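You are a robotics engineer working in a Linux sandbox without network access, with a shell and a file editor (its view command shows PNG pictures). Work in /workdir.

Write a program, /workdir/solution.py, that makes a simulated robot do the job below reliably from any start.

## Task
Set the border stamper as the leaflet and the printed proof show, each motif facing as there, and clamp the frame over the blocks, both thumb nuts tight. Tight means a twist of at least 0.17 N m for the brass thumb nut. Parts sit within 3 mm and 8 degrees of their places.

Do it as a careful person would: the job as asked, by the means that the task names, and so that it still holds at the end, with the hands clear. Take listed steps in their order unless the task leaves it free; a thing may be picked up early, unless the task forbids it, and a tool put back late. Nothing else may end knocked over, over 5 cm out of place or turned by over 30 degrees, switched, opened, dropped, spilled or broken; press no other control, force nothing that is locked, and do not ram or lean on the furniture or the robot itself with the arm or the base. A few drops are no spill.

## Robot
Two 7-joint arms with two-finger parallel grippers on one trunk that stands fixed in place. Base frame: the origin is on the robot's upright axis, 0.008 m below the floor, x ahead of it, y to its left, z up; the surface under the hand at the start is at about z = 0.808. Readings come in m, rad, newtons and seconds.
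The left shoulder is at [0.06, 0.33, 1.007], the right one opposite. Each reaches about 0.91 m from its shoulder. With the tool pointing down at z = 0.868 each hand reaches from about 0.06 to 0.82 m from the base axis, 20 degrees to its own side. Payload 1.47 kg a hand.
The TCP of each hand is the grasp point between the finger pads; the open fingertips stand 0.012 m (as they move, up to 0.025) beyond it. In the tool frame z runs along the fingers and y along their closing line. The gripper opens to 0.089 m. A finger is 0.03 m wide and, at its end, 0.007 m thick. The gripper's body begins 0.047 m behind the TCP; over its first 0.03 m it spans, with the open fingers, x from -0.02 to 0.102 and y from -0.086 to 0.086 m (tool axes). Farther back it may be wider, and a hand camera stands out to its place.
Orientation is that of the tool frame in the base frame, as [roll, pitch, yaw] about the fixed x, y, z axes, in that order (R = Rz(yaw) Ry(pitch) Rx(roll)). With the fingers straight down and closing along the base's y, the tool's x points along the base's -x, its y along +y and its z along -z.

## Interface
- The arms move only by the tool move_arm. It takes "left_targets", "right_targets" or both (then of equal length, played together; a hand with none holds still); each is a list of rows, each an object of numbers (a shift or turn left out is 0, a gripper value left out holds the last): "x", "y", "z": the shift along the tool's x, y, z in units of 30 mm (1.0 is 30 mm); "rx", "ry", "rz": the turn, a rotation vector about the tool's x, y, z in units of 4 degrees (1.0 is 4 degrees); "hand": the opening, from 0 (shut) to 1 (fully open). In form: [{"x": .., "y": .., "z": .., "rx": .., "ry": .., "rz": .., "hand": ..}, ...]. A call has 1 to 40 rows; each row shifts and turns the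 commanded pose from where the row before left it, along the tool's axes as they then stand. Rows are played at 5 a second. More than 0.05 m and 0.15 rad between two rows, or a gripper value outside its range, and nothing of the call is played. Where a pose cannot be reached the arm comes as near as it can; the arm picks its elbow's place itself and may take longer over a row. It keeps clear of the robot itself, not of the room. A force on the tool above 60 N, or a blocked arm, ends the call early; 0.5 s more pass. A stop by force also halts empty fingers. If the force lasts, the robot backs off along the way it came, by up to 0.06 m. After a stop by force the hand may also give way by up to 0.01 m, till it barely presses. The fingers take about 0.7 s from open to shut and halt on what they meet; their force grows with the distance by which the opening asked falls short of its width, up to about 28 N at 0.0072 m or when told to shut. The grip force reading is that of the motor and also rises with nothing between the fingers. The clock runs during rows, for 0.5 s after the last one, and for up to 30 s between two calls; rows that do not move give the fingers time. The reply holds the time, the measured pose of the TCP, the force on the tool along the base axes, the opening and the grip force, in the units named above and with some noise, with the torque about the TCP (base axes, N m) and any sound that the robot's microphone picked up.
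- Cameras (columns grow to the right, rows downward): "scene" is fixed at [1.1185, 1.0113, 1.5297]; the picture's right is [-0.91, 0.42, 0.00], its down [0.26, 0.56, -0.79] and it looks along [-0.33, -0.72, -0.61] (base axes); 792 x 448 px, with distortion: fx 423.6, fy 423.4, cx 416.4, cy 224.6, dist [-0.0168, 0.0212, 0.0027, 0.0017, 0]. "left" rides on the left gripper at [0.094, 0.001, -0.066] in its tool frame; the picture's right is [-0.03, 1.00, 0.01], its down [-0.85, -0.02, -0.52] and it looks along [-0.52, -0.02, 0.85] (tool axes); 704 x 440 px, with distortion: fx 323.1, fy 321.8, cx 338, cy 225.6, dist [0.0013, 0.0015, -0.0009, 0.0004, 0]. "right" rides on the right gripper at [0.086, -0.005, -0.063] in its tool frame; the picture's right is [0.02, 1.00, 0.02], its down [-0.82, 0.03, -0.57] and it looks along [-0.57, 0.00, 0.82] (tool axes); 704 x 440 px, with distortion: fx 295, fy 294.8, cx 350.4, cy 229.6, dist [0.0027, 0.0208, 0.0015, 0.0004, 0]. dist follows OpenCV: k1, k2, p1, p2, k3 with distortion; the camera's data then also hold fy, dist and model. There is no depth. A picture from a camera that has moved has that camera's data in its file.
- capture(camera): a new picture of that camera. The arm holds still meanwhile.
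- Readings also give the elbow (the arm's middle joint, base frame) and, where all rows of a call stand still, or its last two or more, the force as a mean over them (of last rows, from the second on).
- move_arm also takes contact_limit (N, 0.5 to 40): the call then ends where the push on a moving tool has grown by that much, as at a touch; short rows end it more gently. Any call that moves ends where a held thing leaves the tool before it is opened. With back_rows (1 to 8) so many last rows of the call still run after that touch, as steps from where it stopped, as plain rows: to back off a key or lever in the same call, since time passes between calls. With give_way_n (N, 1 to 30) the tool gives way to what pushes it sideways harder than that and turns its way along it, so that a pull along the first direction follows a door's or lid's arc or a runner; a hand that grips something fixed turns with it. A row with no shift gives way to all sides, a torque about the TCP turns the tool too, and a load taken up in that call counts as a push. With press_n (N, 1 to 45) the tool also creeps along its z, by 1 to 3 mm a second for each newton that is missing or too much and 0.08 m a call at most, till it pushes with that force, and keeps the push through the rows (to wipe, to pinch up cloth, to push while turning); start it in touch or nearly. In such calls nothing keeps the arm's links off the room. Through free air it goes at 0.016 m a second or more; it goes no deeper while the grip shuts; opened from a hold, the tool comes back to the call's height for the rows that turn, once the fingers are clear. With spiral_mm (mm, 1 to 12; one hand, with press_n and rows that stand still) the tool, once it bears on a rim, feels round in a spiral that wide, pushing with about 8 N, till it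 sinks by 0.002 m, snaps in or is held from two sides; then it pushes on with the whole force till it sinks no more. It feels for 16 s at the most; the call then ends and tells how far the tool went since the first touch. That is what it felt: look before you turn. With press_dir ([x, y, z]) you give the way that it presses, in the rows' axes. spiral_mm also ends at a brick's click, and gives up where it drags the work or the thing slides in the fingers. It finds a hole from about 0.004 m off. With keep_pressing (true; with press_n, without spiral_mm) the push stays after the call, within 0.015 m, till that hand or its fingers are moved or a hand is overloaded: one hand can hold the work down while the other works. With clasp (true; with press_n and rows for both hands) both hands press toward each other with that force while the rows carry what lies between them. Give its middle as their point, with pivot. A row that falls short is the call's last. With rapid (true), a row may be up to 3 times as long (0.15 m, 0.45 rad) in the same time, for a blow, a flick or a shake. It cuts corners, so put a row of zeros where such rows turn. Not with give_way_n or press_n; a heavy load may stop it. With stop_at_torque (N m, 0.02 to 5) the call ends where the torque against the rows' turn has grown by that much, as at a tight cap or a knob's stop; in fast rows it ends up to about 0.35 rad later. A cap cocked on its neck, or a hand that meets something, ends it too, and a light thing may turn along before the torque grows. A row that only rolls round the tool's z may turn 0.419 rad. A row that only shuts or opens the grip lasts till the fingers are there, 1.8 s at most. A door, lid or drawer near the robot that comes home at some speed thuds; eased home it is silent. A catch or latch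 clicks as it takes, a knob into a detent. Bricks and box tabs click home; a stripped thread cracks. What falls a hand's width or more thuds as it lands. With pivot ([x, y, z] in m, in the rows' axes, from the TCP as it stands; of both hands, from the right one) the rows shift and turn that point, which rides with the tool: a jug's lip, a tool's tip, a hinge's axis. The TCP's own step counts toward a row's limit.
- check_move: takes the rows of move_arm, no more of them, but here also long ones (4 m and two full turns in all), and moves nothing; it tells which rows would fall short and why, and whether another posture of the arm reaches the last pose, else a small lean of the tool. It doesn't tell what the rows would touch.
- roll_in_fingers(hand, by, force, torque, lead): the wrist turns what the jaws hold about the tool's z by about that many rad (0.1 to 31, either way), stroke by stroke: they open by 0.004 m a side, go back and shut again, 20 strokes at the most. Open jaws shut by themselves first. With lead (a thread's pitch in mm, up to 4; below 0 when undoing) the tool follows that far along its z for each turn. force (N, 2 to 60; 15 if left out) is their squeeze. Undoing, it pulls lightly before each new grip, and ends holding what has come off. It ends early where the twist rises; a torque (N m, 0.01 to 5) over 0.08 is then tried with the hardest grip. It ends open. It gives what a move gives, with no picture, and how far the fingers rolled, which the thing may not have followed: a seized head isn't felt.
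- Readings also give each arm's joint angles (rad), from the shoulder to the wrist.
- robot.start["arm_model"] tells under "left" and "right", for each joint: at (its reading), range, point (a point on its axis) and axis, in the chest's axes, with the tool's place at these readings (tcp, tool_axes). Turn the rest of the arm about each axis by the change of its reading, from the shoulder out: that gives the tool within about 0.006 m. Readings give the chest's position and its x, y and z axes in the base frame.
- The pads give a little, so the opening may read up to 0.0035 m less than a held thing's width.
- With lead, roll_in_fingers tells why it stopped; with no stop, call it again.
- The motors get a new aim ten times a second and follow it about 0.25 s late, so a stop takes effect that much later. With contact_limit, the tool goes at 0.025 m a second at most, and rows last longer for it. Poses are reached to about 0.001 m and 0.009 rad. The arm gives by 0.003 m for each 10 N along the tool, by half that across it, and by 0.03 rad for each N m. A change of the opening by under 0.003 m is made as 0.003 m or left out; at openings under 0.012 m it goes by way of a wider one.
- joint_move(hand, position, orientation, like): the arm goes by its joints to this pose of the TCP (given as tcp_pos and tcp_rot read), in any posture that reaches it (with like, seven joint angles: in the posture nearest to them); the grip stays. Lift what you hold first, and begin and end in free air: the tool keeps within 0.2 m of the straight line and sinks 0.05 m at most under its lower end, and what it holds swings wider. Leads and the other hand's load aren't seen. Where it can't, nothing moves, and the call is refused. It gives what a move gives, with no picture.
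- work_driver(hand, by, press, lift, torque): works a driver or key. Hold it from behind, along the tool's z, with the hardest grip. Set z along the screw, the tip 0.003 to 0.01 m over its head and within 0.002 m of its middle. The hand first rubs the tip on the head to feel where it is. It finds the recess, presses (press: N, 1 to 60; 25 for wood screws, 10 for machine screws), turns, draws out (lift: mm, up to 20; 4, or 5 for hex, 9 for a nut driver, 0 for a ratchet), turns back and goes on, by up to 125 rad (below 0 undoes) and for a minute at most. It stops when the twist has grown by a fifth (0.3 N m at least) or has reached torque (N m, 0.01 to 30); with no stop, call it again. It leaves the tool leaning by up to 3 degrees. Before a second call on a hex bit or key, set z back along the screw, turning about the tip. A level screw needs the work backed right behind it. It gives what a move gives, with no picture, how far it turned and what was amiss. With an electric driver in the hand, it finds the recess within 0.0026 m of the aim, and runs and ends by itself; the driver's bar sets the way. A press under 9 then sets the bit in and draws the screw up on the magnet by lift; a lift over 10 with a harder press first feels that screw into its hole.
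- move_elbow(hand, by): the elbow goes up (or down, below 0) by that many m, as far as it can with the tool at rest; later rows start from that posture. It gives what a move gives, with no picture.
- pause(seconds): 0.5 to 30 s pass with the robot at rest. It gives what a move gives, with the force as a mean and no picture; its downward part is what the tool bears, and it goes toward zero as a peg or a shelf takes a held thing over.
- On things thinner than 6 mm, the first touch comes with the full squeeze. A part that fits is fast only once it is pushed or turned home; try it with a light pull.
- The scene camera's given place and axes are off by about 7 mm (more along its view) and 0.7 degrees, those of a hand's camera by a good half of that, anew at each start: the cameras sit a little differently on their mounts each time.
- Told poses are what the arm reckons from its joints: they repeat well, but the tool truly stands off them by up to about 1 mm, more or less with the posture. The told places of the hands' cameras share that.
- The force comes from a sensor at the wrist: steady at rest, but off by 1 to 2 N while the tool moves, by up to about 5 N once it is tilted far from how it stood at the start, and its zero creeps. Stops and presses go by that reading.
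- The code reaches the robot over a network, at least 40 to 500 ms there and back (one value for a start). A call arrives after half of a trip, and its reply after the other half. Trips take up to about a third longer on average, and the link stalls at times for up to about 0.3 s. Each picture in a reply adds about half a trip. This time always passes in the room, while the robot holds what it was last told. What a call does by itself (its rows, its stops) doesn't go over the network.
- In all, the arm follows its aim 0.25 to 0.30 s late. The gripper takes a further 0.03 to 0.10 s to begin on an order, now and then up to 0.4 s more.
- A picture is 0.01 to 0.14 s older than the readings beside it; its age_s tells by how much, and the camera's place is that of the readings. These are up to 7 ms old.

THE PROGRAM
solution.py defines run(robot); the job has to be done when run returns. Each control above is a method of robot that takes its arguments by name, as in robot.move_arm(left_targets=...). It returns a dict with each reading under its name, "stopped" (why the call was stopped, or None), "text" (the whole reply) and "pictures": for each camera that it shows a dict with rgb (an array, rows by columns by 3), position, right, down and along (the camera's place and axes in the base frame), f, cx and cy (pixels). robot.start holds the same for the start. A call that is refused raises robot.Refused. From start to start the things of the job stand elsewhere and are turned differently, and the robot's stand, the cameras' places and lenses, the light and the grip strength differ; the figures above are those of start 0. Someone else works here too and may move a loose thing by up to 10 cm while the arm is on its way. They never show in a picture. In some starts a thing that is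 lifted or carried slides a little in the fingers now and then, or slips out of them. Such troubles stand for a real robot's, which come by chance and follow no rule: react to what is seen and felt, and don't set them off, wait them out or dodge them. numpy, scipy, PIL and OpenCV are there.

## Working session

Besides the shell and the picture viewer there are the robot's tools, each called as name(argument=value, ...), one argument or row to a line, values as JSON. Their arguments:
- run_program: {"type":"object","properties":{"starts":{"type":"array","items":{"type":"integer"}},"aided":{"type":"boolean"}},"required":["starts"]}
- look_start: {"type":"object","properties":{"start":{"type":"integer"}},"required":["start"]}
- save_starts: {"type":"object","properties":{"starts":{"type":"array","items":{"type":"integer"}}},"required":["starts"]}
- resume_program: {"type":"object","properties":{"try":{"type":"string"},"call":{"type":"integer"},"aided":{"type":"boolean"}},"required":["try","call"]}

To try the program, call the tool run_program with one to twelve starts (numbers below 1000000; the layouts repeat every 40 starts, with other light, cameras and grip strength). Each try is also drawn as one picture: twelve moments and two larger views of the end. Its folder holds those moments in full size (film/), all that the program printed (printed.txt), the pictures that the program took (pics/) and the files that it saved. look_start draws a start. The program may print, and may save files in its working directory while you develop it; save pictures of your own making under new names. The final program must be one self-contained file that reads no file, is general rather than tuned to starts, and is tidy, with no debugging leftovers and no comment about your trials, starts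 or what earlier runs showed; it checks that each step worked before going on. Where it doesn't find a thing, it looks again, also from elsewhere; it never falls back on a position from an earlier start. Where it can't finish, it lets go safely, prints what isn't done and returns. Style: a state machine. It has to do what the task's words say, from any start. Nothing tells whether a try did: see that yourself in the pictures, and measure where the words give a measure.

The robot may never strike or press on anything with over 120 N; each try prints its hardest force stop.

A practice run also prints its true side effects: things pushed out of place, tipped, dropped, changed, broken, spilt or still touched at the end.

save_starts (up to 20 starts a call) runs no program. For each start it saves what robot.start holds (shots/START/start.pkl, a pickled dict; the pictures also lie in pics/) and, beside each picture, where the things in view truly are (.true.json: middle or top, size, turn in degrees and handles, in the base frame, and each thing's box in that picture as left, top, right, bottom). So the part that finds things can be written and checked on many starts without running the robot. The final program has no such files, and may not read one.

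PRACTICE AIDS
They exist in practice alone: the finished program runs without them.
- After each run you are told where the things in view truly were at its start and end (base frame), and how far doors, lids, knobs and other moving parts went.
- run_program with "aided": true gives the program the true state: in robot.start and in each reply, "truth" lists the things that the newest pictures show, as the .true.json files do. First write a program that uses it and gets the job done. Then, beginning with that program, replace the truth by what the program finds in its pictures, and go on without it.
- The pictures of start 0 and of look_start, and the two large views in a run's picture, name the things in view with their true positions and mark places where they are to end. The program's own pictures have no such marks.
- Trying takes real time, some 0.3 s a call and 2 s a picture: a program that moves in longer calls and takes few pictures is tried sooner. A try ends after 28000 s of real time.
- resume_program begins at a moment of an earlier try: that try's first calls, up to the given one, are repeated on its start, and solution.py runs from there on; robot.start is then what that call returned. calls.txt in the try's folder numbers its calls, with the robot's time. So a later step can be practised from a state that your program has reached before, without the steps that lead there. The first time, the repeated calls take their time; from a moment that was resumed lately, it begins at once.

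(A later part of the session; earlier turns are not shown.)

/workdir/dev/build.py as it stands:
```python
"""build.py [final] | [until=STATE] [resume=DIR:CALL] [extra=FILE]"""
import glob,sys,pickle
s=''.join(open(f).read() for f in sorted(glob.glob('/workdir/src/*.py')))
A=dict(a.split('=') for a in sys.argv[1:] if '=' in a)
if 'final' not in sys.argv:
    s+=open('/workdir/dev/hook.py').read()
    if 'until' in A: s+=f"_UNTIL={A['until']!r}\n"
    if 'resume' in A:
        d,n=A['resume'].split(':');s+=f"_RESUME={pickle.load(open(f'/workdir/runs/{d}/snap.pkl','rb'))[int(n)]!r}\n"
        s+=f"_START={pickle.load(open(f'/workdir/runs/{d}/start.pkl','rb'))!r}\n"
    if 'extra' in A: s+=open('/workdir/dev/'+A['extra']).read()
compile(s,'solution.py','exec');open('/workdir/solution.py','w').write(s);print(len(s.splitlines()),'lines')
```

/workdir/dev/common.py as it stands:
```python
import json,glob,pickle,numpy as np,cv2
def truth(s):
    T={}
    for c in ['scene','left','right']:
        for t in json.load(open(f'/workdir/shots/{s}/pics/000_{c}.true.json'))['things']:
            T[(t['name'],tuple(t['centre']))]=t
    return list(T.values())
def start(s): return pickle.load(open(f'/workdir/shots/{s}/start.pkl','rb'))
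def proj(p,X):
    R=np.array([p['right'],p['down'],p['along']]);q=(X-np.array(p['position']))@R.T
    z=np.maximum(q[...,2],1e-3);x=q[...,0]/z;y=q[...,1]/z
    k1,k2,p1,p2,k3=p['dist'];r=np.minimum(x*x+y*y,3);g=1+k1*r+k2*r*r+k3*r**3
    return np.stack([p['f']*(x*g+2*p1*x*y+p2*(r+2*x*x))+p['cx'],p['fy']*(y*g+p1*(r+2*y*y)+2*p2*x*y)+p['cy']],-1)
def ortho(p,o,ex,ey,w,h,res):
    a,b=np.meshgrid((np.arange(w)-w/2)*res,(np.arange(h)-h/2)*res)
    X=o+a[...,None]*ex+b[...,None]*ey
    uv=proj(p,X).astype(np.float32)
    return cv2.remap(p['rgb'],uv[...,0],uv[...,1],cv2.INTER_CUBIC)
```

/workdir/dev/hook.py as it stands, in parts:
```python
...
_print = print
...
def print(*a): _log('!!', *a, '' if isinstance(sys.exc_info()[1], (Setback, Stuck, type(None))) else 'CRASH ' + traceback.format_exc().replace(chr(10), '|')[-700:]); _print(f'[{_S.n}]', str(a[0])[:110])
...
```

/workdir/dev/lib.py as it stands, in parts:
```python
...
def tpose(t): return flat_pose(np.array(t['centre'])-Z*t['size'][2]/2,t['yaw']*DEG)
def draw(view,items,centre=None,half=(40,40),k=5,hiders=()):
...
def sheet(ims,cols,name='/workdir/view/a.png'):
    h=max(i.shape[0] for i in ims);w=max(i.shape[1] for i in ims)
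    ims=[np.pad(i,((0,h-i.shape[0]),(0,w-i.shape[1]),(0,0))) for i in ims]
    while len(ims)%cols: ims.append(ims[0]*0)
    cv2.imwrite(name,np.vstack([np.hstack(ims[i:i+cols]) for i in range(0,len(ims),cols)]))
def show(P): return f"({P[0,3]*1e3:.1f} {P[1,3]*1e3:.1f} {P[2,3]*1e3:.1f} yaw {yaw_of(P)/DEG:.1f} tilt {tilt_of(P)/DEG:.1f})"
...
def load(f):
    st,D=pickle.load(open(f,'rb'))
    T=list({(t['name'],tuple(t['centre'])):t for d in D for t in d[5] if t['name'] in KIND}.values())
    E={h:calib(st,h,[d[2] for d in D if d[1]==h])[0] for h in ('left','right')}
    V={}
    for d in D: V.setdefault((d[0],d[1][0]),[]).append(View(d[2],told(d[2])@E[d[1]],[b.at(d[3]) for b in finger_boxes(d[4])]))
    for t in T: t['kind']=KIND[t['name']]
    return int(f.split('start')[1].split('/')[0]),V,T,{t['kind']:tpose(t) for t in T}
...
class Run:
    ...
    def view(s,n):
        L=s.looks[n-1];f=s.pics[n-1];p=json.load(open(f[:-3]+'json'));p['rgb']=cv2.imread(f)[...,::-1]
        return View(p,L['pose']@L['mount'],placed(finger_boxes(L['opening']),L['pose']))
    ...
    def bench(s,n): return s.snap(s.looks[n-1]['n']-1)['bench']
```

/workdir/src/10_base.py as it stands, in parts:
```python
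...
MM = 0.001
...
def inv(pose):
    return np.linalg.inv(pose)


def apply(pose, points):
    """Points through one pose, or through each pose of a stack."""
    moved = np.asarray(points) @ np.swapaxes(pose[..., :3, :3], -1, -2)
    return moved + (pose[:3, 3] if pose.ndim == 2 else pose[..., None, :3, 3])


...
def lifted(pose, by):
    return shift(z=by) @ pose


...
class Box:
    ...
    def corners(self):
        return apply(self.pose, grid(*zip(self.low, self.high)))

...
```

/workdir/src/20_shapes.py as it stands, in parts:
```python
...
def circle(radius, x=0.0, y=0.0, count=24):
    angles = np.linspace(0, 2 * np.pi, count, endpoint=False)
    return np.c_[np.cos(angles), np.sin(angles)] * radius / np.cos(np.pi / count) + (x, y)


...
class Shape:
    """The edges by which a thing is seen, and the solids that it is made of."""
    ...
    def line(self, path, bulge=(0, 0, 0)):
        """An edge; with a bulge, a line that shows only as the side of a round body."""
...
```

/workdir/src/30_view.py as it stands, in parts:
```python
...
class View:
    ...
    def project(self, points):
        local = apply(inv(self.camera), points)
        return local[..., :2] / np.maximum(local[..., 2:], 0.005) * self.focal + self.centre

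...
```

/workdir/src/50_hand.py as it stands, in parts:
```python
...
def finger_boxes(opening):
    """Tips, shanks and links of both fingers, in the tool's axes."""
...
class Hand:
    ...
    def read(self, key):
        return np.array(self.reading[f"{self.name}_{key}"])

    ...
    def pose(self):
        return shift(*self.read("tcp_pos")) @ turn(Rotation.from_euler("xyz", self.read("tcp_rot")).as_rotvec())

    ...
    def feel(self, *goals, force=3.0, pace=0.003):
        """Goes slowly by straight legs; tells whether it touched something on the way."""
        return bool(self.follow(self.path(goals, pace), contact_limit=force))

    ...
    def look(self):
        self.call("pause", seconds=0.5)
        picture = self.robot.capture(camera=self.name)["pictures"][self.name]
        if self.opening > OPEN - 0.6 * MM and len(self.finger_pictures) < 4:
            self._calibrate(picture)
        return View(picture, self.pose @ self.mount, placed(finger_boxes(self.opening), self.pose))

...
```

run_program(
  starts=[2,5,12,16],
  aided=true,
)

```text
start 2: the program ran to its end; ended at 1645 s after 587 calls; force stops 0; side effects: none; picture: runs/038_start2/film.png
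truly, at the start (base frame, m): stamper bed middle [0.715, 0.251, 0.812], turned -90.0 degrees; green leaf block middle [0.723, 0.03, 0.815], turned -137.0 degrees; blue flower block middle [0.621, -0.18, 0.815], turned -94.0 degrees; green leaf block middle [0.658, -0.109, 0.815], turned 34.0 degrees; yellow diamond block middle [0.584, -0.227, 0.806], turned 102.0 degrees; red heart block middle [0.6, -0.113, 0.815], turned 68.0 degrees; yellow diamond block middle [0.732, -0.065, 0.815], turned 67.0 degrees; green leaf block middle [0.64, -0.238, 0.806], turned 87.0 degrees; blue flower block middle [0.682, -0.054, 0.815], turned 144.0 degrees; green leaf block middle [0.727, -0.225, 0.806], turned 169.0 degrees; clamp frame middle [0.614, 0.213, 0.81], turned -155.0 degrees; brass thumb nut middle [0.794, -0.147, 0.802], turned 17.0 degrees; brass thumb nut middle [0.604, 0.011, 0.81], turned 96.0 degrees; proof board middle [0.6, 0.232, 0.803], turned -83.0 degrees; block board middle [0.678, -0.082, 0.799], turned -84.0 degrees
truly, at the end (base frame, m): stamper bed middle [0.717, 0.249, 0.812], turned -90.0 degrees; green leaf block middle [0.716, 0.13, 0.816], turned -90.0 degrees; blue flower block middle [0.717, 0.159, 0.816], turned -90.0 degrees; green leaf block middle [0.717, 0.189, 0.816], turned 90.0 degrees; yellow diamond block middle [0.717, 0.279, 0.816], turned 90.0 degrees; red heart block middle [0.717, 0.249, 0.816], turned -90.0 degrees; yellow diamond block middle [0.717, 0.219, 0.816], turned -90.0 degrees; green leaf block middle [0.718, 0.369, 0.816], turned 90.0 degrees; blue flower block middle [0.718, 0.339, 0.816], turned -90.0 degrees; green leaf block middle [0.717, 0.309, 0.816], turned -90.0 degrees; clamp frame middle [0.718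, 0.249, 0.815], turned -90.0 degrees; brass thumb nut middle [0.716, 0.091, 0.826], turned -90.0 degrees; brass thumb nut middle [0.717, 0.407, 0.826], turned -50.0 degrees
truly, parts that move: spray button slides from 0 (shut) to 5 (open) mm: -0 at the start, -0 to -0 on the way, -0 at the end; steam dial turns from 0 (shut) to 120 (open) degrees: 0 at the start, 0 to 0 on the way, 0 at the end; filler flap turns from 0 (shut) to 125 (open) degrees: 0 at the start, 0 to 0 on the way, 0 at the end; trigger turns from 0 (shut) to 17 (open) degrees: -0 at the start, -0 to -0 on the way, -0 at the end; heat dial turns from 0 (shut) to 270 (open) degrees: 0 at the start, 0 to 0 on the way, 0 at the end
[216] SET_BLOCK: stopped in row 12 (right hand): the held thing left the tool; the commanded pose is now the measure
[255] SET_BLOCK: stopped in row 1 (right hand): the held thing left the tool; the commanded pose is now the measured
[310] SET_BLOCK: the leaf is not where it was
[587] The stamper is set and clamped.

start 5: the program ran to its end; ended at 1392 s after 461 calls; force stops 0; side effects: none; picture: runs/038_start5/film.png
truly, at the start (base frame, m): stamper bed middle [0.815, 0.259, 0.824], turned -136.0 degrees; green leaf block middle [0.449, -0.014, 0.822], turned -44.0 degrees; blue flower block middle [0.542, 0.053, 0.826], turned -154.0 degrees; green leaf block middle [0.445, 0.102, 0.818], turned -117.0 degrees; yellow diamond block middle [0.692, 0.059, 0.818], turned 121.0 degrees; red heart block middle [0.587, 0.017, 0.826], turned -94.0 degrees; yellow diamond block middle [0.485, 0.127, 0.822], turned 150.0 degrees; green leaf block middle [0.392, -0.023, 0.818], turned 3.0 degrees; blue flower block middle [0.598, -0.085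, 0.818], turned -89.0 degrees; green leaf block middle [0.634, -0.018, 0.818], turned -38.0 degrees; clamp frame middle [0.729, 0.32, 0.822], turned -29.0 degrees; brass thumb nut middle [0.45, -0.09, 0.814], turned -100.0 degrees; brass thumb nut middle [0.489, -0.061, 0.814], turned -35.0 degrees; block board middle [0.56, 0.06, 0.811], turned -128.0 degrees; filling cup middle [0.596, -0.299, 0.854], turned 54.0 degrees; trigger middle [0.686, -0.32, 0.956], turned to -0.0 degrees (shut 0.0, open 17.0)
truly, at the end (base frame, m): stamper bed middle [0.811, 0.25, 0.824], turned -134.0 degrees; green leaf block middle [0.728, 0.164, 0.828], turned -134.0 degrees; blue flower block middle [0.749, 0.185, 0.828], turned 136.0 degrees; green leaf block middle [0.853, 0.293, 0.828], turned -134.0 degrees; yellow diamond block middle [0.791, 0.228, 0.828], turned -134.0 degrees; red heart block middle [0.811, 0.249, 0.828], turned -134.0 degrees; yellow diamond block middle [0.832, 0.271, 0.828], turned -134.0 degrees; green leaf block middle [0.895, 0.335, 0.828], turned 46.0 degrees; blue flower block middle [0.874, 0.314, 0.828], turned -134.0 degrees; green leaf block middle [0.77, 0.207, 0.828], turned 47.0 degrees; clamp frame middle [0.811, 0.25, 0.827], turned -134.0 degrees; brass thumb nut middle [0.921, 0.363, 0.838], turned -168.0 degrees; brass thumb nut middle [0.701, 0.136, 0.838], turned 138.0 degrees
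truly, parts that move: trigger turns from 0 (shut) to 17 (open) degrees: -0 at the start, -0 to -0 on the way, -0 at the end; spray button slides from 0 (shut) to 5 (open) mm: -0 at the start, -0 to -0 on the way, -0 at the end; filler flap turns from 0 (shut) to 125 (open) degrees: 0 at the start, 0 to 0 on the way, 0 at the end; steam dial turns from 0 (shut) to 120 (open) degrees: 0 at the start, 0 to 0 on the way, 0 at the end
[461] The stamper is set and clamped.

start 12: the program ran to its end; ended at 1754 s after 593 calls; force stops 0; side effects: none; picture: runs/038_start12/film.png
truly, at the start (base frame, m): stamper bed middle [0.757, 0.248, 0.815], turned -130.0 degrees; green leaf block middle [0.312, -0.016, 0.81], turned 49.0 degrees; blue flower block middle [0.36, 0.073, 0.81], turned 4.0 degrees; green leaf block middle [0.501, 0.085, 0.817], turned 14.0 degrees; yellow diamond block middle [0.478, -0.138, 0.81], turned 171.0 degrees; red heart block middle [0.506, 0.016, 0.817], turned -109.0 degrees; yellow diamond block middle [0.509, -0.049, 0.817], turned 22.0 degrees; green leaf block middle [0.475, 0.209, 0.81], turned 57.0 degrees; blue flower block middle [0.441, 0.152, 0.81], turned -38.0 degrees; green leaf block middle [0.506, 0.144, 0.817], turned -60.0 degrees; clamp frame middle [0.701, 0.327, 0.818], turned -125.0 degrees; brass thumb nut middle [0.418, -0.115, 0.805], turned -143.0 degrees; brass thumb nut middle [0.655, 0.066, 0.809], turned -89.0 degrees; block board middle [0.506, 0.041, 0.802], turned -132.0 degrees; filling cup middle [0.542, -0.274, 0.845], turned 45.0 degrees; wooden clapper middle [0.625, -0.22, 0.821], turned -39.0 degrees
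truly, at the end (base frame, m): stamper bed middle [0.763, 0.247, 0.815], turned -131.0 degrees; green leaf block middle [0.685, 0.156, 0.82], turned -131.0 degrees; blue flower block middle [0.821, 0.315, 0.82], turned 139.0 degrees; green leaf block middle [0.724, 0.201, 0.82], turned 49.0 degrees; yellow diamond block middle [0.782, 0.27, 0.82], turned -131.0 degrees; red heart block middle [0.763, 0.247, 0.82], turned -131.0 degrees; yellow diamond block middle [0.744, 0.224, 0.82], turned 49.0 degrees; green leaf block middle [0.802, 0.293, 0.82], turned -131.0 degrees; blue flower block middle [0.704, 0.179, 0.82], turned -41.0 degrees; green leaf block middle [0.842, 0.338, 0.82], turned 49.0 degrees; clamp frame middle [0.763, 0.246, 0.818], turned 49.0 degrees; brass thumb nut middle [0.866, 0.366, 0.829], turned 99.0 degrees; brass thumb nut middle [0.66, 0.127, 0.829], turned 151.0 degrees
truly, parts that move: trigger turns from 0 (shut) to 17 (open) degrees: -0 at the start, -0 to -0 on the way, -0 at the end; filler flap turns from 0 (shut) to 125 (open) degrees: 0 at the start, 0 to 0 on the way, 0 at the end; spray button slides from 0 (shut) to 5 (open) mm: -0 at the start, -0 to -0 on the way, -0 at the end
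[142] CLEAR_LANE: stopped in row 7 (left hand): the held thing left the tool; the commanded pose is now the measured
[203] CLEAR_LANE: the nut is not where it was
[242] CLEAR_LANE: the nut is not where it was
[338] SET_BLOCK: the leaf is not where it was
[593] The stamper is set and clamped.

start 16: the program ran to its end; ended at 955 s after 381 calls; force stops 0; side effects: none; picture: runs/038_start16/film.png
truly, at the start (base frame, m): stamper bed middle [0.438, 0.206, 0.815], turned -90.0 degrees; green leaf block middle [0.437, -0.017, 0.814], turned -115.0 degrees; blue flower block middle [0.257, -0.259, 0.809], turned -91.0 degrees; green leaf block middle [0.333, -0.068, 0.818], turned 128.0 degrees; yellow diamond block middle [0.365, -0.173, 0.818], turned 136.0 degrees; red heart block middle [0.407, -0.343, 0.809], turned 164.0 degrees; yellow diamond block middle [0.265, -0.16, 0.809], turned 36.0 degrees; green leaf block middle [0.495, -0.26, 0.809], turned 53.0 degrees; blue flower block middle [0.493, -0.125, 0.809], turned 13.0 degrees; green leaf block middle [0.432, -0.156, 0.818], turned 98.0 degrees; clamp frame middle [0.374, 0.161, 0.818], turned 66.0 degrees; brass thumb nut middle [0.305, -0.314, 0.805], turned 30.0 degrees; brass thumb nut middle [0.287, -0.06, 0.814], turned -107.0 degrees; block board middle [0.373, -0.143, 0.802], turned -88.0 degrees; proof board middle [0.335, 0.176, 0.806], turned -90.0 degrees; filling cup middle [0.538, -0.377, 0.845], turned 56.0 degrees
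truly, at the end (base frame, m): stamper bed middle [0.434, 0.206, 0.815], turned -91.0 degrees; green leaf block middle [0.433, 0.086, 0.819], turned -91.0 degrees; blue flower block middle [0.257, -0.259, 0.809], turned -91.0 degrees; green leaf block middle [0.333, -0.068, 0.818], turned 128.0 degrees; yellow diamond block middle [0.365, -0.173, 0.818], turned 136.0 degrees; red heart block middle [0.407, -0.343, 0.809], turned 164.0 degrees; yellow diamond block middle [0.265, -0.16, 0.809], turned 36.0 degrees; green leaf block middle [0.435, 0.266, 0.819], turned -90.0 degrees; blue flower block middle [0.435, 0.296, 0.819], turned -180.0 degrees; green leaf block middle [0.434, 0.146, 0.819], turned 89.0 degrees; clamp frame middle [0.384, 0.176, 0.812], turned 90.0 degrees; brass thumb nut middle [0.305, -0.314, 0.805], turned 30.0 degrees; brass thumb nut middle [0.287, -0.06, 0.814], turned -107.0 degrees; leaflet middle [0.351, 0.602, 0.93], turned -87.0 degrees
truly, parts that move: spray button slides from 0 (shut) to 5 (open) mm: -0 at the start, -0 to -0 on the way, -0 at the end; steam dial turns from 0 (shut) to 120 (open) degrees: 0 at the start, 0 to 0 on the way, 0 at the end; trigger turns from 0 (shut) to 17 (open) degrees: -0 at the start, -0 to -0 on the way, -0 at the end; filler flap turns from 0 (shut) to 125 (open) degrees: 0 at the start, 0 to 0 on the way, 0 at the end; grey power button slides from 0 (shut) to 2 (open) mm: -0 at the start, -0 to -0 on the way, -0 at the end
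[120] CLEAR_LANE: the flower did not go into its place
[231] PULL_BED: the fingers met something on their way to the bed
[270] PULL_BED: the fingers met something on their way to the bed
[306] PULL_BED: the fingers met something on their way to the bed
[342] PULL_BED: the fingers met something on their way to the bed
[377] PULL_BED: the fingers met something on their way to the bed
[381] Not done: 5 blocks are not set; the frame is not on; 2 of the nuts are not tight.
```

```bash
cd /workdir && python dev/verdict.py 038; dev/lg 038_start16 30 135 170 | grep -v "feel False"; dev/lg 038_start16 215 232 170
```

```text
038_start12 OK worst 1.4 bed moved 6 -1.0 puts 3 failedfits 0 slips 1 short 1 [593 p127 1754s] end cpu 318
038_start16 ['leaf@-120 [60. -0. -0.] y-179.0 t0', 'diamond@-30 [410. -62.  -1.] y47.0 t0', 'heart@0 [549. -17. -10.] y-105.0 t0'] worst 549.8 bed moved 4 -1.0 puts 2 failedfits 3 slips 0 short 0 [381 p90 955s] end cpu 291
038_start2 OK worst 1.5 bed moved 3 0.0 puts 6 failedfits 0 slips 2 short 2 [587 p110 1645s] end cpu 250
038_start5 OK worst 1.6 bed moved 10 2.0 puts 3 failedfits 0 slips 0 short 0 [461 p86 1392s] end cpu 206
[49 p16] parts nut(519.0 -134.8 0.0 y78.0 t0.0)0.91 nut(263.9 -152.9 8.0 y-16.0 t0.0)0.84 leaf(465.4 54.8 0.0 y142.0 t0.0)0.79 diamond(378.7 -74.6 8.0 y-134.4 t0.0)0.76 f
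[49 p16] STOW_FRAME cpu 50
[52 p17] confirm left frame (45.0 -64.2 15.8 y-24.1 t0.3) 0.65 err[-0.7 -1.3 -0.6] y0.1 t0
[55 p17] held frame 42.0 27.6 (0.1 -0.0 25.6 y180.0 t179.9)
[59 p17] feel True [ 0.1 -0.4 12. ] -0.06 [ 0.4 0.1 -0.5]
[61 p17] put (29.7 -77.8 16.0 y-0.1 t0.0)
[61 p17] READ_PROOF cpu 51
[67 p19] COUNT_PARTS cpu 52
[67 p19] CLEAR_LANE cpu 52
[67 p19] place (329.8 -8.9 0.0 y-3.0 t0.0) board (348.3 -67.1 0.0 y1.6 t0.0) cup [579.5 98. 0. ]
[70 p20] confirm left leaf (360.7 -7.9 8.0 y-172.6 t0.0) 0.74 err[-1.7 0.1 -0.9] y-0.5 t0
[74 p20] held leaf 19.9 18.7 (0.1 -0.0 32.9 y-90.0 t179.8)
[78 p21] load (-0.5 -0.2 32.9 y-90.0 t179.8) err[-1.7 -0. -1.1] y0.3 t0
[78 p21] bed True (-1.1 -0.1 0.5 y-0.1 t0.0) 0.73 err[-0.8 -0.1 0.6] y0.0 t0
[80 p21] feel True [ 0.1 -0. 6.9] 0.25 [-0.1 0.1 -0.1]
[81 p21] press it sank and bears again, or is held from two sides [0.8399, 1.1696]
[81 p21] FIT True left leaf tool off [-5. 1.4 1.1] lean 0 head 90
[85 p21] UNTWIST left [-0. -0.2 0. 1.7 0. 1.7 0. ]
[94 p24] bed True (1.3 -3.1 0.0 y-0.9 t0.0) 0.76 err[-0.8 -1.5 0.1] y0.2 t0
[94 p24] CLEAR_LANE cpu 60
[97 p25] confirm left flower (328.4 54.5 0.0 y-167.4 t0.0) 0.77 err[-0.4 1.5 0.1] y-0.3 t0
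[101 p25] held flower 19.9 18.1 (0.3 -0.0 33.6 y180.0 t179.8)
[105 p26] load (0.6 -0.1 33.6 y-179.9 t179.8) err[ 0.5 0.9 -0.2] y0.0 t0
[105 p26] bed True (-0.4 -2.3 0.4 y-0.9 t0.0) 0.74 err[0.1 0.2 0.5] y0.2 t0
[107 p26] feel True [12.5 0.3 12.2] 0.34 [ 0.5 -0.5 1. ]
[107 p26] FIT False left flower tool off [ -0.5 -12.5 -9.2] lean 2 head 0
[111 p27] load (0.7 -0.1 33.6 y-179.9 t179.8) err[-0.3 1. -0.5] y0.1 t0
[111 p27] bed True (-0.6 -2.6 0.3 y-1.0 t0.0) 0.74 err[-0.2 0.4 0.3] y0.1 t0
[113 p27] feel True [11. -0.9 12.2] 0.05 [ 0.4 -0.3 -0.1]
[113 p27] FIT False left flower tool off [ 0.7 -11. -9.2] lean 2 head 0
[117 p28] load (0.7 -0.1 33.6 y-179.9 t179.8) err[ 0.6 0.9 -0.8] y-0.1 t0
[117 p28] bed True (-0.6 -2.3 0.2 y-1.0 t0.0) 0.74 err[0.1 0.4 0.2] y0.2 t0
[119 p28] feel True [ 0.3 -0. 12.4] -0.28 [-0.1 -0.1 0.1]
[119 p28] FIT False left flower tool off [-0. -0.3 -9.4] lean 0 head 0
[120 p28] !! CLEAR_LANE: the flower did not go into its place 
[120 p28] RECOVER cpu 64
[125 p28] feel True [-0.2 -0.9 12.6] -0.36 [0.2 0.2 0.8]
[127 p28] put (285.3 -42.1 8.0 y120.0 t0.0)
[219 p49] parts nut(263.2 -152.0 8.0 y28.2 t0.0)0.81 diamond(377.4 -73.9 8.0 y45.8 t0.0)0.78 leaf(271.4 -105.5 8.0 y-142.3 t0.0)0.72 nut(517.2 -133.4 0.0 y-31.8 t0.0)0.83
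[219 p49] PULL_BED cpu 107
[222 p50] bed True (-0.6 -4.9 0.0 y-1.9 t0.0) 0.60 err[ 0.5 -0.6 0.1] y0.2 t0
[224 p50] feel False [ 0.6 -1. 1.2] 0.30 [ 0.6 -1. 2.5]
[225 p50] held bed 55.9 28.2 (158.0 -0.0 34.4 y180.0 t179.9)
[231 p50] feel True [-0.1 0.4 7.9] 0.00 [ 0.3 -0.7 1.6]
[231 p50] !! PULL_BED: the fingers met something on their way to the bed 
[231 p50] RECOVER cpu 108
```

View /workdir/runs/038_start16/film.png

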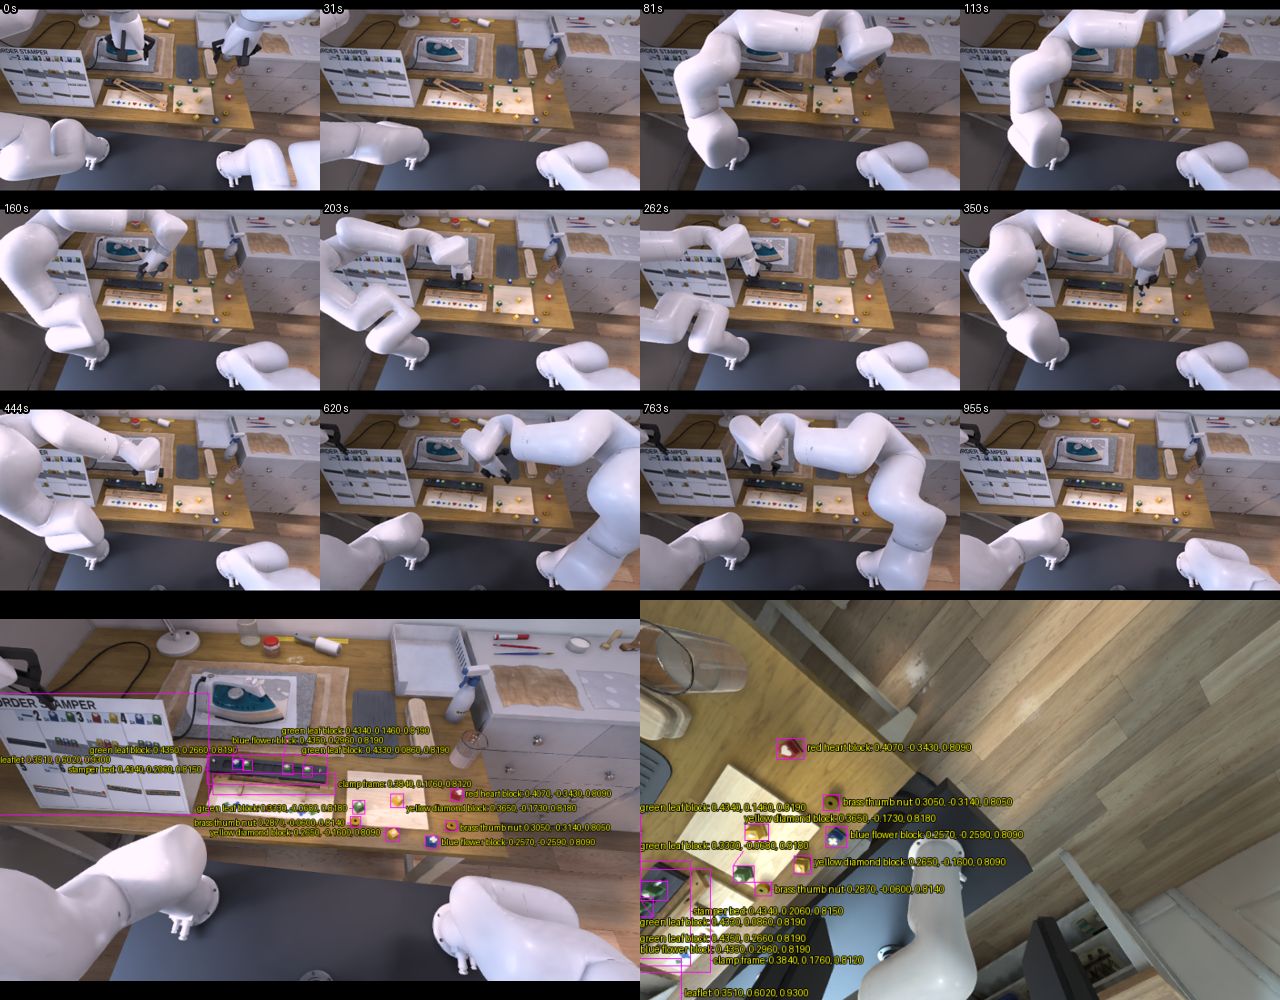

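```bash
cd /workdir && awk '$1>=74 && $1<=120 {print $1,$2,$3,$4,$5,$6,$7,$8,$9,$10,$11}' runs/038_start16/joints.txt; grep -E "^ *(107|113|119)\b" runs/038_start16/calls.txt | cut -c1-400; cd dev; cat > t.py <<'EOF'
from lib import *
r=Run('038_start16');b=r.bench(50)
print('proof',show(inv(b.home)@b.proof.pose))
sheet([draw(r.view(n),[],half=(352,220),k=1) for n in (18,50,51,52)],2)
EOF
timeout 100 python t.py
```

```text
74 0.157 0.955 1.098 1.527 -0.881 1.211 1.529 0.4303 -0.1556 0.8385
75 0.155 0.878 1.136 1.473 -0.805 1.302 1.491 0.4301 -0.1557 0.8932
76 -1.094 0.735 1.689 2.297 -0.827 1.124 1.08 0.4366 0.1446 0.8805
77 -1.093 0.735 1.688 2.295 -0.827 1.124 1.08 0.4369 0.1448 0.8803
79 -1.04 0.747 1.59 2.318 -0.887 1.061 1.098 0.438 0.1459 0.8507
80 -1.028 0.745 1.571 2.323 -0.897 1.047 1.103 0.438 0.1457 0.8449
81 -1.026 0.724 1.559 2.34 -0.887 1.018 1.101 0.4329 0.1443 0.8399
82 -1.028 0.723 1.56 2.342 -0.887 1.016 1.101 0.4329 0.1445 0.8399
83 -1.131 0.712 1.737 2.29 -0.782 1.141 1.049 0.4345 0.1452 0.8944
84 -1.494 0.749 2.206 1.616 -0.63 1.944 0.604 0.4483 0.3298 1.1814
85 -0.009 -0.225 0.007 1.663 0.0 1.707 0.0 0.4499 0.3298 1.1797
86 0.354 0.377 0.543 1.681 -0.67 1.744 1.911 0.4569 0.1014 0.967
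87 0.354 0.377 0.543 1.681 -0.67 1.744 1.911 0.4568 0.1013 0.967
89 -0.005 0.222 0.463 1.705 -0.251 1.541 1.424 0.4999 0.1852 0.9881
90 -0.003 0.225 0.463 1.705 -0.253 1.541 1.426 0.5002 0.1841 0.9873
92 0.518 0.344 0.674 2.011 -0.934 1.737 2.058 0.3829 0.0714 0.9295
93 0.522 0.351 0.672 2.007 -0.937 1.745 2.054 0.383 0.0714 0.9295
95 0.155 0.867 1.009 1.388 -0.74 1.285 -0.148 0.4912 -0.1259 0.8868
96 0.155 0.867 1.009 1.388 -0.74 1.285 -0.148 0.4912 -0.1258 0.887
98 0.152 0.902 0.974 1.429 -0.763 1.21 -0.131 0.4937 -0.1232 0.8512
99 0.152 0.901 0.974 1.435 -0.763 1.208 -0.129 0.4924 -0.1235 0.8512
100 0.166 0.925 0.948 1.442 -0.778 1.182 -0.12 0.4929 -0.1232 0.8307
101 0.164 0.925 0.949 1.442 -0.78 1.182 -0.127 0.4931 -0.1232 0.8312
102 0.152 0.867 1.007 1.388 -0.737 1.288 -0.152 0.4921 -0.1232 0.8861
103 -1.66 0.731 1.854 2.449 -0.81 1.1 -0.862 0.4354 0.2931 0.8803
104 -1.658 0.733 1.85 2.447 -0.808 1.101 -0.866 0.4354 0.2935 0.8799
106 -1.606 0.703 1.747 2.473 -0.855 1.023 -0.841 0.4362 0.296 0.8517
107 -1.583 0.698 1.717 2.461 -0.885 0.984 -0.845 0.4488 0.296 0.8509
108 -1.623 0.712 1.794 2.442 -0.848 1.044 -0.857 0.4483 0.2951 0.8711
109 -1.665 0.735 1.848 2.449 -0.812 1.103 -0.867 0.4355 0.2968 0.8794
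110 -1.663 0.735 1.847 2.447 -0.81 1.103 -0.867 0.4356 0.2966 0.8796
112 -1.609 0.712 1.747 2.475 -0.857 1.021 -0.848 0.436 0.2958 0.8518
113 -1.587 0.698 1.723 2.463 -0.883 0.986 -0.838 0.4471 0.2951 0.8509
114 -1.628 0.716 1.798 2.445 -0.848 1.045 -0.853 0.4469 0.2949 0.8712
115 -1.663 0.737 1.85 2.445 -0.812 1.105 -0.867 0.4364 0.2964 0.8805
116 -1.662 0.737 1.848 2.445 -0.812 1.105 -0.867 0.4365 0.2965 0.8803
118 -1.611 0.71 1.747 2.477 -0.86 1.019 -0.84 0.4362 0.296 0.8514
119 -1.599 0.71 1.738 2.468 -0.853 1.025 -0.845 0.4366 0.2959 0.8511
120 -1.641 0.73 1.813 2.45 -0.822 1.084 -0.864 0.436 0.2957 0.8712
107 257.4 s move_arm
113 270.1 s move_arm
119 280.8 s move_arm
proof (29.6 -102.8 0.0 yaw -0.1 tilt 0.0)
```

View /workdir/view/a.png

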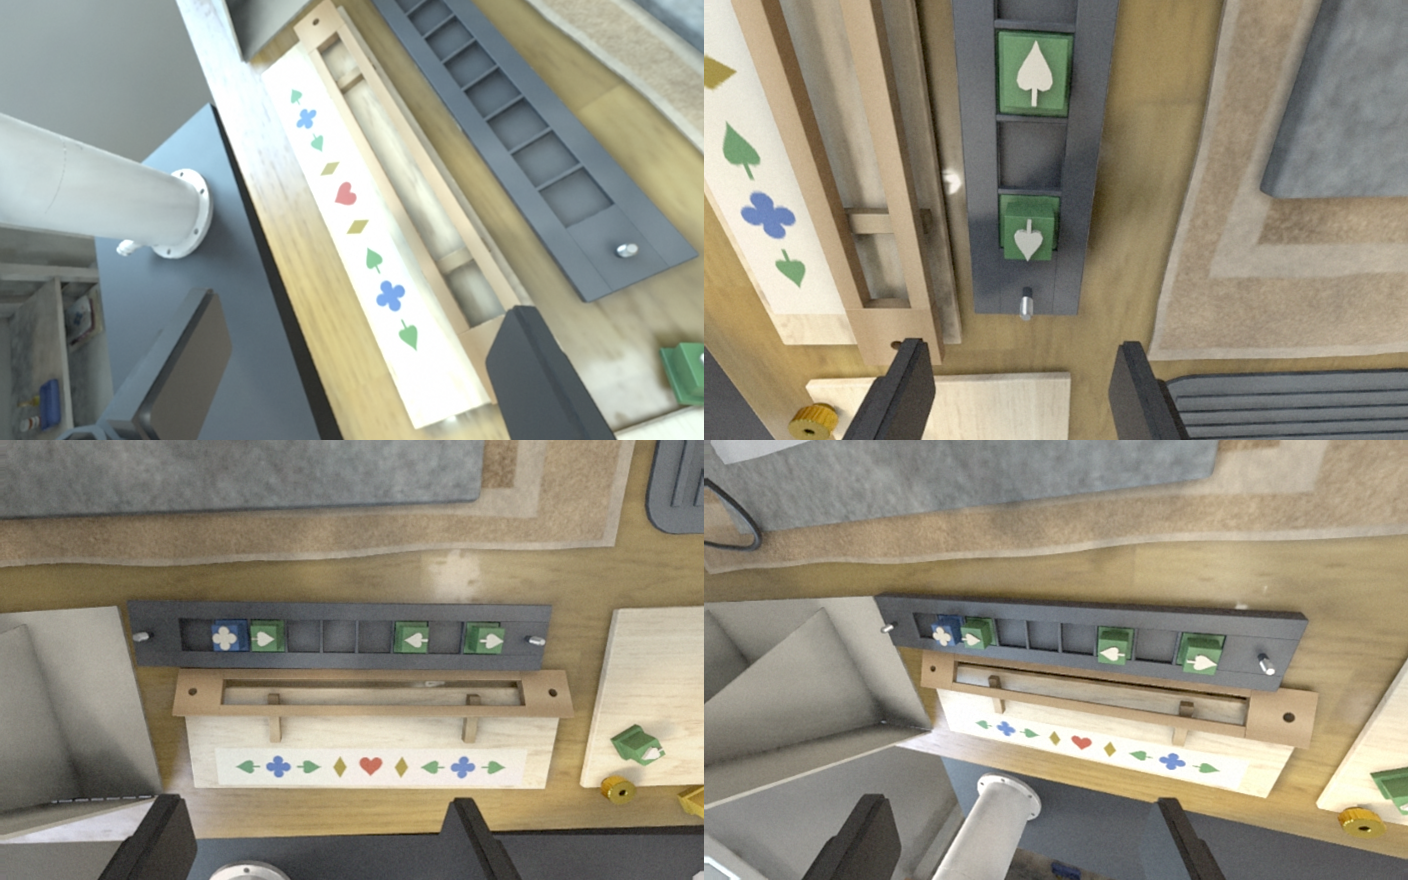

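```bash
cd /workdir && python - <<'EOF'
import pickle,numpy as np
st=pickle.load(open('runs/038_start16/start.pkl','rb'));print(st['arm_model']['left']['range']); print(np.round(st['arm_model']['left']['point'],3))
import glob
m=0
for f in glob.glob('runs/0[23]*/joints.txt'):
    a=np.loadtxt(f,ndmin=2);print(f[5:-11],a[:,4].max(),a[:,14].max(),abs(a[:,3]).max(),abs(a[:,13]).max(),end=' | ')
EOF
cat > dev/x2.py <<'EOF'
def _experiment(j):
    h = j.worker.hand
    h.feel(lifted(h.pose, -12*MM), force=2.2, pace=0.0012)
    _print(h.reading['text'][:900])
    h.robot.capture(camera='scene')
EOF
python dev/build.py resume=038_start16:94 extra=x2.py; awk '$1>=220 && $1<=232 {print $1,$2,$3,$4,$5,$6,$7,$8,$9,$10,$11,"|",$19,$20,$21}' runs/038_start16/joints.txt
```

```text
[[-3.05433, 3.05433], [-2.02458, 2.05949], [-3.05433, 3.05433], [-0.05236, 3.15905], [-3.05433, 3.05433], [-1.65806, 3.10669], [-3.05433, 3.05433]]
[[0.06  0.33  0.   ]
 [0.06  0.33  0.   ]
 [0.002 0.444 0.264]
 [0.04  0.415 0.285]
 [0.307 0.195 0.348]
 [0.307 0.195 0.348]
 [0.364 0.145 0.251]]
037_start2 1.995 1.426 0.031 0.689 | 035_start8 2.508 2.78 1.417 0.927 | 035_start5 2.3 2.004 0.831 0.684 | 025_start2 1.96 2.023 0.576 1.094 | 026_start3 2.236 2.882 2.557 1.333 | 035_start2 2.243 2.126 0.82 0.915 | 034_start25 2.454 2.29 1.576 0.339 | 026_start1 2.909 1.997 1.653 0.138 | 038_start12 2.505 1.997 1.319 0.328 | 035_start7 2.356 2.775 2.569 2.199 | 029_start11 1.929 1.918 0.942 2.557 | 027_start11 2.452 2.733 2.213 2.557 | 031_start1 2.628 2.464 1.246 0.433 | 026_start2 2.492 1.998 0.958 2.573 | 033_start25 2.531 1.993 1.82 0.339 | 028_start11 1.936 1.918 0.942 2.557 | 030_start11 1.951 1.918 0.942 2.557 | 038_start2 2.239 2.108 2.562 1.218 | 023_start2 1.96 2.023 0.576 1.094 | 024_start1 2.791 1.995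 2.827 0.141 | 026_start4 2.044 2.004 1.925 0.017 | 027_start4 2.735 2.0 1.072 1.944 | 038_start16 2.686 2.192 2.206 0.773 | 027_start25 2.349 1.99 2.264 1.888 | 031_start4 2.988 2.135 2.236 0.574 | 038_start5 2.314 2.0 0.883 0.339 | 027_start1 2.248 2.005 1.038 0.14 | 031_start25 2.998 1.993 2.192 0.344 | 031_start2 2.243 2.142 0.822 1.196 | 036_start2 1.995 1.429 0.031 0.689 | 032_start25 2.848 1.993 1.29 0.339 | 2271 lines
220 -0.576 -0.635 -0.12 2.004 -0.073 1.77 0.117 0.2487 0.5193 1.1696 | 0.4275 0.0482 0.8766
221 -0.576 -0.635 -0.12 2.004 -0.073 1.77 0.117 0.2488 0.5193 1.1696 | 0.4277 0.0478 0.8767
223 -0.576 -0.635 -0.12 2.004 -0.073 1.77 0.117 0.2487 0.5193 1.1697 | 0.4278 0.0477 0.8482
224 -0.574 -0.635 -0.12 2.004 -0.073 1.77 0.117 0.2487 0.5192 1.1697 | 0.4281 0.0465 0.8297
225 -0.574 -0.635 -0.12 2.004 -0.073 1.77 0.117 0.2486 0.5192 1.1697 | 0.427 0.0476 0.8323
226 -0.576 -0.635 -0.12 2.004 -0.073 1.77 0.117 0.2484 0.5192 1.1698 | 0.4322 0.0476 0.8329
227 -0.574 -0.635 -0.12 2.004 -0.073 1.77 0.117 0.2487 0.5192 1.1697 | 0.432 0.0475 0.8325
228 -0.574 -0.635 -0.12 2.004 -0.073 1.77 0.117 0.2488 0.5193 1.1696 | 0.4355 0.0468 0.8838
229 -0.574 -0.635 -0.12 2.004 -0.073 1.77 0.117 0.2486 0.5193 1.1697 | 0.4316 0.0466 0.8419
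230 -0.574 -0.635 -0.12 2.004 -0.073 1.77 0.117 0.2488 0.5193 1.1696 | 0.4325 0.0479 0.8422
231 -0.574 -0.635 -0.12 2.004 -0.073 1.77 0.117 0.2487 0.5193 1.1696 | 0.4322 0.0479 0.83
232 -0.574 -0.635 -0.12 2.004 -0.073 1.77 0.117 0.2487 0.5193 1.1697 | 0.4322 0.0479 0.8301
```

resume_program(
  try="038_start16",
  call=106,
  aided=true,
)

```text
start 16: the program ran to its end; ended at 259 s after 3 calls; force stops 0; side effects: bs block7 is still touched; border stamper leaflet is still touched; picture: runs/039_start16/film.png
truly, at the start (base frame, m): stamper bed middle [0.438, 0.206, 0.815], turned -90.0 degrees; green leaf block middle [0.437, -0.017, 0.814], turned -115.0 degrees; blue flower block middle [0.257, -0.259, 0.809], turned -91.0 degrees; green leaf block middle [0.333, -0.068, 0.818], turned 128.0 degrees; yellow diamond block middle [0.365, -0.173, 0.818], turned 136.0 degrees; red heart block middle [0.407, -0.343, 0.809], turned 164.0 degrees; yellow diamond block middle [0.265, -0.16, 0.809], turned 36.0 degrees; green leaf block middle [0.495, -0.26, 0.809], turned 53.0 degrees; blue flower block middle [0.493, -0.125, 0.809], turned 13.0 degrees; green leaf block middle [0.432, -0.156, 0.818], turned 98.0 degrees; clamp frame middle [0.374, 0.161, 0.818], turned 66.0 degrees; brass thumb nut middle [0.305, -0.314, 0.805], turned 30.0 degrees; brass thumb nut middle [0.287, -0.06, 0.814], turned -107.0 degrees; block board middle [0.373, -0.143, 0.802], turned -88.0 degrees; proof board middle [0.335, 0.176, 0.806], turned -90.0 degrees; filling cup middle [0.538, -0.377, 0.845], turned 56.0 degrees
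truly, at the end (base frame, m): stamper bed middle [0.435, 0.205, 0.815], turned -91.0 degrees; green leaf block middle [0.437, -0.017, 0.814], turned -115.0 degrees; blue flower block middle [0.257, -0.259, 0.809], turned -91.0 degrees; green leaf block middle [0.333, -0.068, 0.818], turned 128.0 degrees; yellow diamond block middle [0.365, -0.173, 0.818], turned 136.0 degrees; red heart block middle [0.407, -0.343, 0.809], turned 164.0 degrees; yellow diamond block middle [0.265, -0.16, 0.809], turned 36.0 degrees; green leaf block middle [0.495, -0.26, 0.809], turned 53.0 degrees; blue flower block middle [0.446, 0.294, 0.828], turned -1.0 degrees; green leaf block middle [0.434, 0.145, 0.819], turned 90.0 degrees; clamp frame middle [0.36, 0.176, 0.818], turned 90.0 degrees; brass thumb nut middle [0.305, -0.314, 0.805], turned 30.0 degrees; brass thumb nut middle [0.287, -0.06, 0.814], turned -107.0 degrees; proof board middle [0.335, 0.176, 0.806], turned -90.0 degrees; filler flap middle [0.645, 0.253, 0.912], turned to 0.0 degrees (shut 0.0, open 125.0); iron middle [0.659, 0.328, 0.878], turned -101.0 degrees
truly, parts that move: spray button slides from 0 (shut) to 5 (open) mm: -0 at the start, -0 to -0 on the way, -0 at the end; steam dial turns from 0 (shut) to 120 (open) degrees: 0 at the start, 0 to 0 on the way, 0 at the end; trigger turns from 0 (shut) to 17 (open) degrees: -0 at the start, -0 to -0 on the way, -0 at the end; filler flap turns from 0 (shut) to 125 (open) degrees: 0 at the start, 0 to 0 on the way, 0 at the end
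time: 258.4
left_tcp_pos: [0.4454, 0.2951, 0.8499]
left_tcp_rot: [-3.115, 0.016, -1.581]
left_contact_force: [0.1, -0.1, 0.1]
left_wrist_torque: [0.01, 0.02, 0.0]
left_grip_width: 0.0199
left_gripper_force: 18.8
left_joint angles: [-1.58, 0.691, 1.716, 2.463, -0.881, 0.988, -0.833]
left_elbow: [0.11, 0.511, 1.2379]
right_tcp_pos: [0.2489, -0.5199, 1.1695]
right_tcp_rot: [-3.14, 0.0, -0.801]
right_contact_force: [0.2, 0.1, 0.1]
right_wrist_torque: [0.01, 0.03, -0.01]
right_grip_width: 0.0888
right_gripper_force: 0.1
right_joint angles: [0.323, -0.848, -0.534, 1.974, -0.415, 1.911, 0.606]
right_elbow: [-0.112, -0.4158, 1.235]
left joints allow a turn about the tool's z of: [2.443, -4.363]
the left forearm leant on something, up to 55 N
chest position: [-0.0013, -0.0005, 1.0069]
chest axes: [[1.0, 0.0, 0.0012], [0.0, 1.0, 0.0007], [-0.0012, -0.0007, 1.0]]
head pan, tilt: [0.105, 1.061]
hard
```

```bash
cd /workdir && cat > dev/x2.py <<'EOF'
def _experiment(j):
    h = j.hands[1]
    def T():
        h.look(); _print(h.pose[:3,3].round(4).tolist(), h.read('contact_force'), [(t['centre'], t['yaw'], t['tilt']) for t in _S.truth if 'frame' in t['name']])
    T()
    for k in range(3):
        h.feel(lifted(h.pose, -6*MM), force=5, pace=0.004); T()
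EOF
python dev/build.py resume=038_start16:219 extra=x2.py; cd dev; cat > t.py <<'EOF'
from lib import *
for s in range(28):
    T=truth(s);b=[t for t in T if t['name']=='stamper bed'][0];B=tpose(b)
    for f in glob.glob(f'/workdir/runs/*_start{s}/looks.pkl'): T+=[t for l in pickle.load(open(f,'rb'))[:12] for t in l['truth']]
    L=[t for t in T if 'leaflet' in t['name']]
    print(s,b['yaw'],'shoulder',(apply(inv(B),(.06,.33,1.007))*1e3).round()[:2],L and ((apply(inv(B),L[0]['centre'])*1e3).round(),L[0]['size'],L[0]['yaw']-b['yaw'],L[0]['tilt']))
EOF
timeout 100 python t.py
```

```text
2273 lines
0 -140.0 shoulder [ 390. -668.] []
1 -131.0 shoulder [ 373. -585.] []
2 -90.0 shoulder [ -79. -655.] (array([-414., -110.,  132.]), [0.42, 0.193, 0.265], 7.0, 0)
3 -130.0 shoulder [ 240. -746.] (array([-426.,  -65.,  133.]), [0.42, 0.193, 0.265], 2.0, 0)
4 -91.0 shoulder [ 253. -350.] []
5 -136.0 shoulder [ 494. -576.] []
6 -137.0 shoulder [ 315. -690.] []
7 -138.0 shoulder [ 412. -645.] []
8 -93.0 shoulder [ -74. -521.] (array([-432.,  -91.,  132.]), [0.42, 0.193, 0.265], 1.0, 0)
9 -140.0 shoulder [ 379. -665.] []
10 -141.0 shoulder [ 440. -650.] []
11 -131.0 shoulder [ 403. -605.] []
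12 -130.0 shoulder [ 385. -587.] []
13 -131.0 shoulder [ 310. -712.] []
14 -125.0 shoulder [ 331. -664.] []
15 -134.0 shoulder [ 312. -716.] []
16 -90.0 shoulder [-124. -378.] (array([-398.,  -86.,  133.]), [0.42, 0.193, 0.265], 3.0, 0)
17 -140.0 shoulder [ 414. -647.] []
18 -94.0 shoulder [ -60. -504.] []
19 -91.0 shoulder [ -77. -542.] []
20 -133.0 shoulder [ 355. -704.] []
21 -134.0 shoulder [ 369. -627.] []
22 -100.0 shoulder [ 256. -514.] []
23 -131.0 shoulder [ 300. -720.] []
24 -135.0 shoulder [ 364. -705.] []
25 -88.0 shoulder [ 204. -372.] []
26 -139.0 shoulder [ 284. -728.] []
27 -139.0 shoulder [ 388. -691.] []
```

resume_program(
  try="038_start16",
  call=223,
  aided=true,
)

```text
start 16: the program ran to its end; ended at 552 s after 12 calls; force stops 0; side effects: bs frame is still touched; picture: runs/040_start16/film.png
truly, at the start (base frame, m): stamper bed middle [0.438, 0.206, 0.815], turned -90.0 degrees; green leaf block middle [0.437, -0.017, 0.814], turned -115.0 degrees; blue flower block middle [0.257, -0.259, 0.809], turned -91.0 degrees; green leaf block middle [0.333, -0.068, 0.818], turned 128.0 degrees; yellow diamond block middle [0.365, -0.173, 0.818], turned 136.0 degrees; red heart block middle [0.407, -0.343, 0.809], turned 164.0 degrees; yellow diamond block middle [0.265, -0.16, 0.809], turned 36.0 degrees; green leaf block middle [0.495, -0.26, 0.809], turned 53.0 degrees; blue flower block middle [0.493, -0.125, 0.809], turned 13.0 degrees; green leaf block middle [0.432, -0.156, 0.818], turned 98.0 degrees; clamp frame middle [0.374, 0.161, 0.818], turned 66.0 degrees; brass thumb nut middle [0.305, -0.314, 0.805], turned 30.0 degrees; brass thumb nut middle [0.287, -0.06, 0.814], turned -107.0 degrees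; block board middle [0.373, -0.143, 0.802], turned -88.0 degrees; proof board middle [0.335, 0.176, 0.806], turned -90.0 degrees; filling cup middle [0.538, -0.377, 0.845], turned 56.0 degrees
truly, at the end (base frame, m): stamper bed middle [0.432, 0.206, 0.815], turned -92.0 degrees; green leaf block middle [0.429, 0.087, 0.819], turned -92.0 degrees; blue flower block middle [0.257, -0.259, 0.809], turned -91.0 degrees; green leaf block middle [0.333, -0.068, 0.818], turned 128.0 degrees; yellow diamond block middle [0.365, -0.173, 0.818], turned 136.0 degrees; red heart block middle [0.407, -0.343, 0.809], turned 164.0 degrees; yellow diamond block middle [0.265, -0.16, 0.809], turned 36.0 degrees; green leaf block middle [0.434, 0.266, 0.819], turned -91.0 degrees; blue flower block middle [0.435, 0.296, 0.819], turned 179.0 degrees; green leaf block middle [0.431, 0.146, 0.819], turned 88.0 degrees; clamp frame middle [0.361, 0.176, 0.826], turned 89.0 degrees; brass thumb nut middle [0.305, -0.314, 0.805], turned 30.0 degrees; brass thumb nut middle [0.287, -0.06, 0.814], turned -107.0 degrees; proof board middle [0.335, 0.176, 0.806], turned -90.0 degrees; block board middle [0.373, -0.143, 0.802], turned -88.0 degrees; silicone iron rest middle [0.672, -0.109, 0.801], turned 2.0 degrees
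truly, parts that move: filler flap turns from 0 (shut) to 125 (open) degrees: 0 at the start, 0 to 0 on the way, 0 at the end; spray button slides from 0 (shut) to 5 (open) mm: -0 at the start, -0 to -0 on the way, -0 at the end; steam dial turns from 0 (shut) to 120 (open) degrees: 0 at the start, 0 to 0 on the way, 0 at the end
[0.4277, 0.0472, 0.8484] [ 0.1 -0.4  0.4] [([0.36, 0.176, 0.818], 90.0, 0)]
[0.4279, 0.0474, 0.842] [ 0.2 -0.4  0.3] [([0.36, 0.176, 0.818], 90.0, 0)]
[0.4277, 0.0473, 0.8363] [ 0.3 -0.3  0.2] [([0.36, 0.176, 0.818], 90.0, 0)]
[0.427, 0.0467, 0.8298] [ 0.2 -0.2  1.7] [([0.361, 0.176, 0.826], 89.0, 5)]
```

```bash
cd /workdir/dev; cat > t.py <<'EOF'
from lib import *
r=Run('040_start16')
print([l['opening'] for l in r.looks])
v=r.view(4);P=r.looks[3]['pose']
sh=Shape('f',.002)
for b in finger_boxes(r.looks[3]['opening']):
    c=b.corners()
    for i in range(8):
        for k in (1,2,4):
            if not i&k: sh.line(np.array([c[i],c[i|k]]))
im=draw(v,[],half=(352,220),k=2)
for p in v.project(apply(P,sh.points)): cv2.circle(im,tuple(np.int32(p*2)),1,(255,0,255),-1)
sheet([im],1)
EOF
timeout 100 python t.py
```

```text
[0.0679, 0.0679, 0.0679, 0.0679]
```

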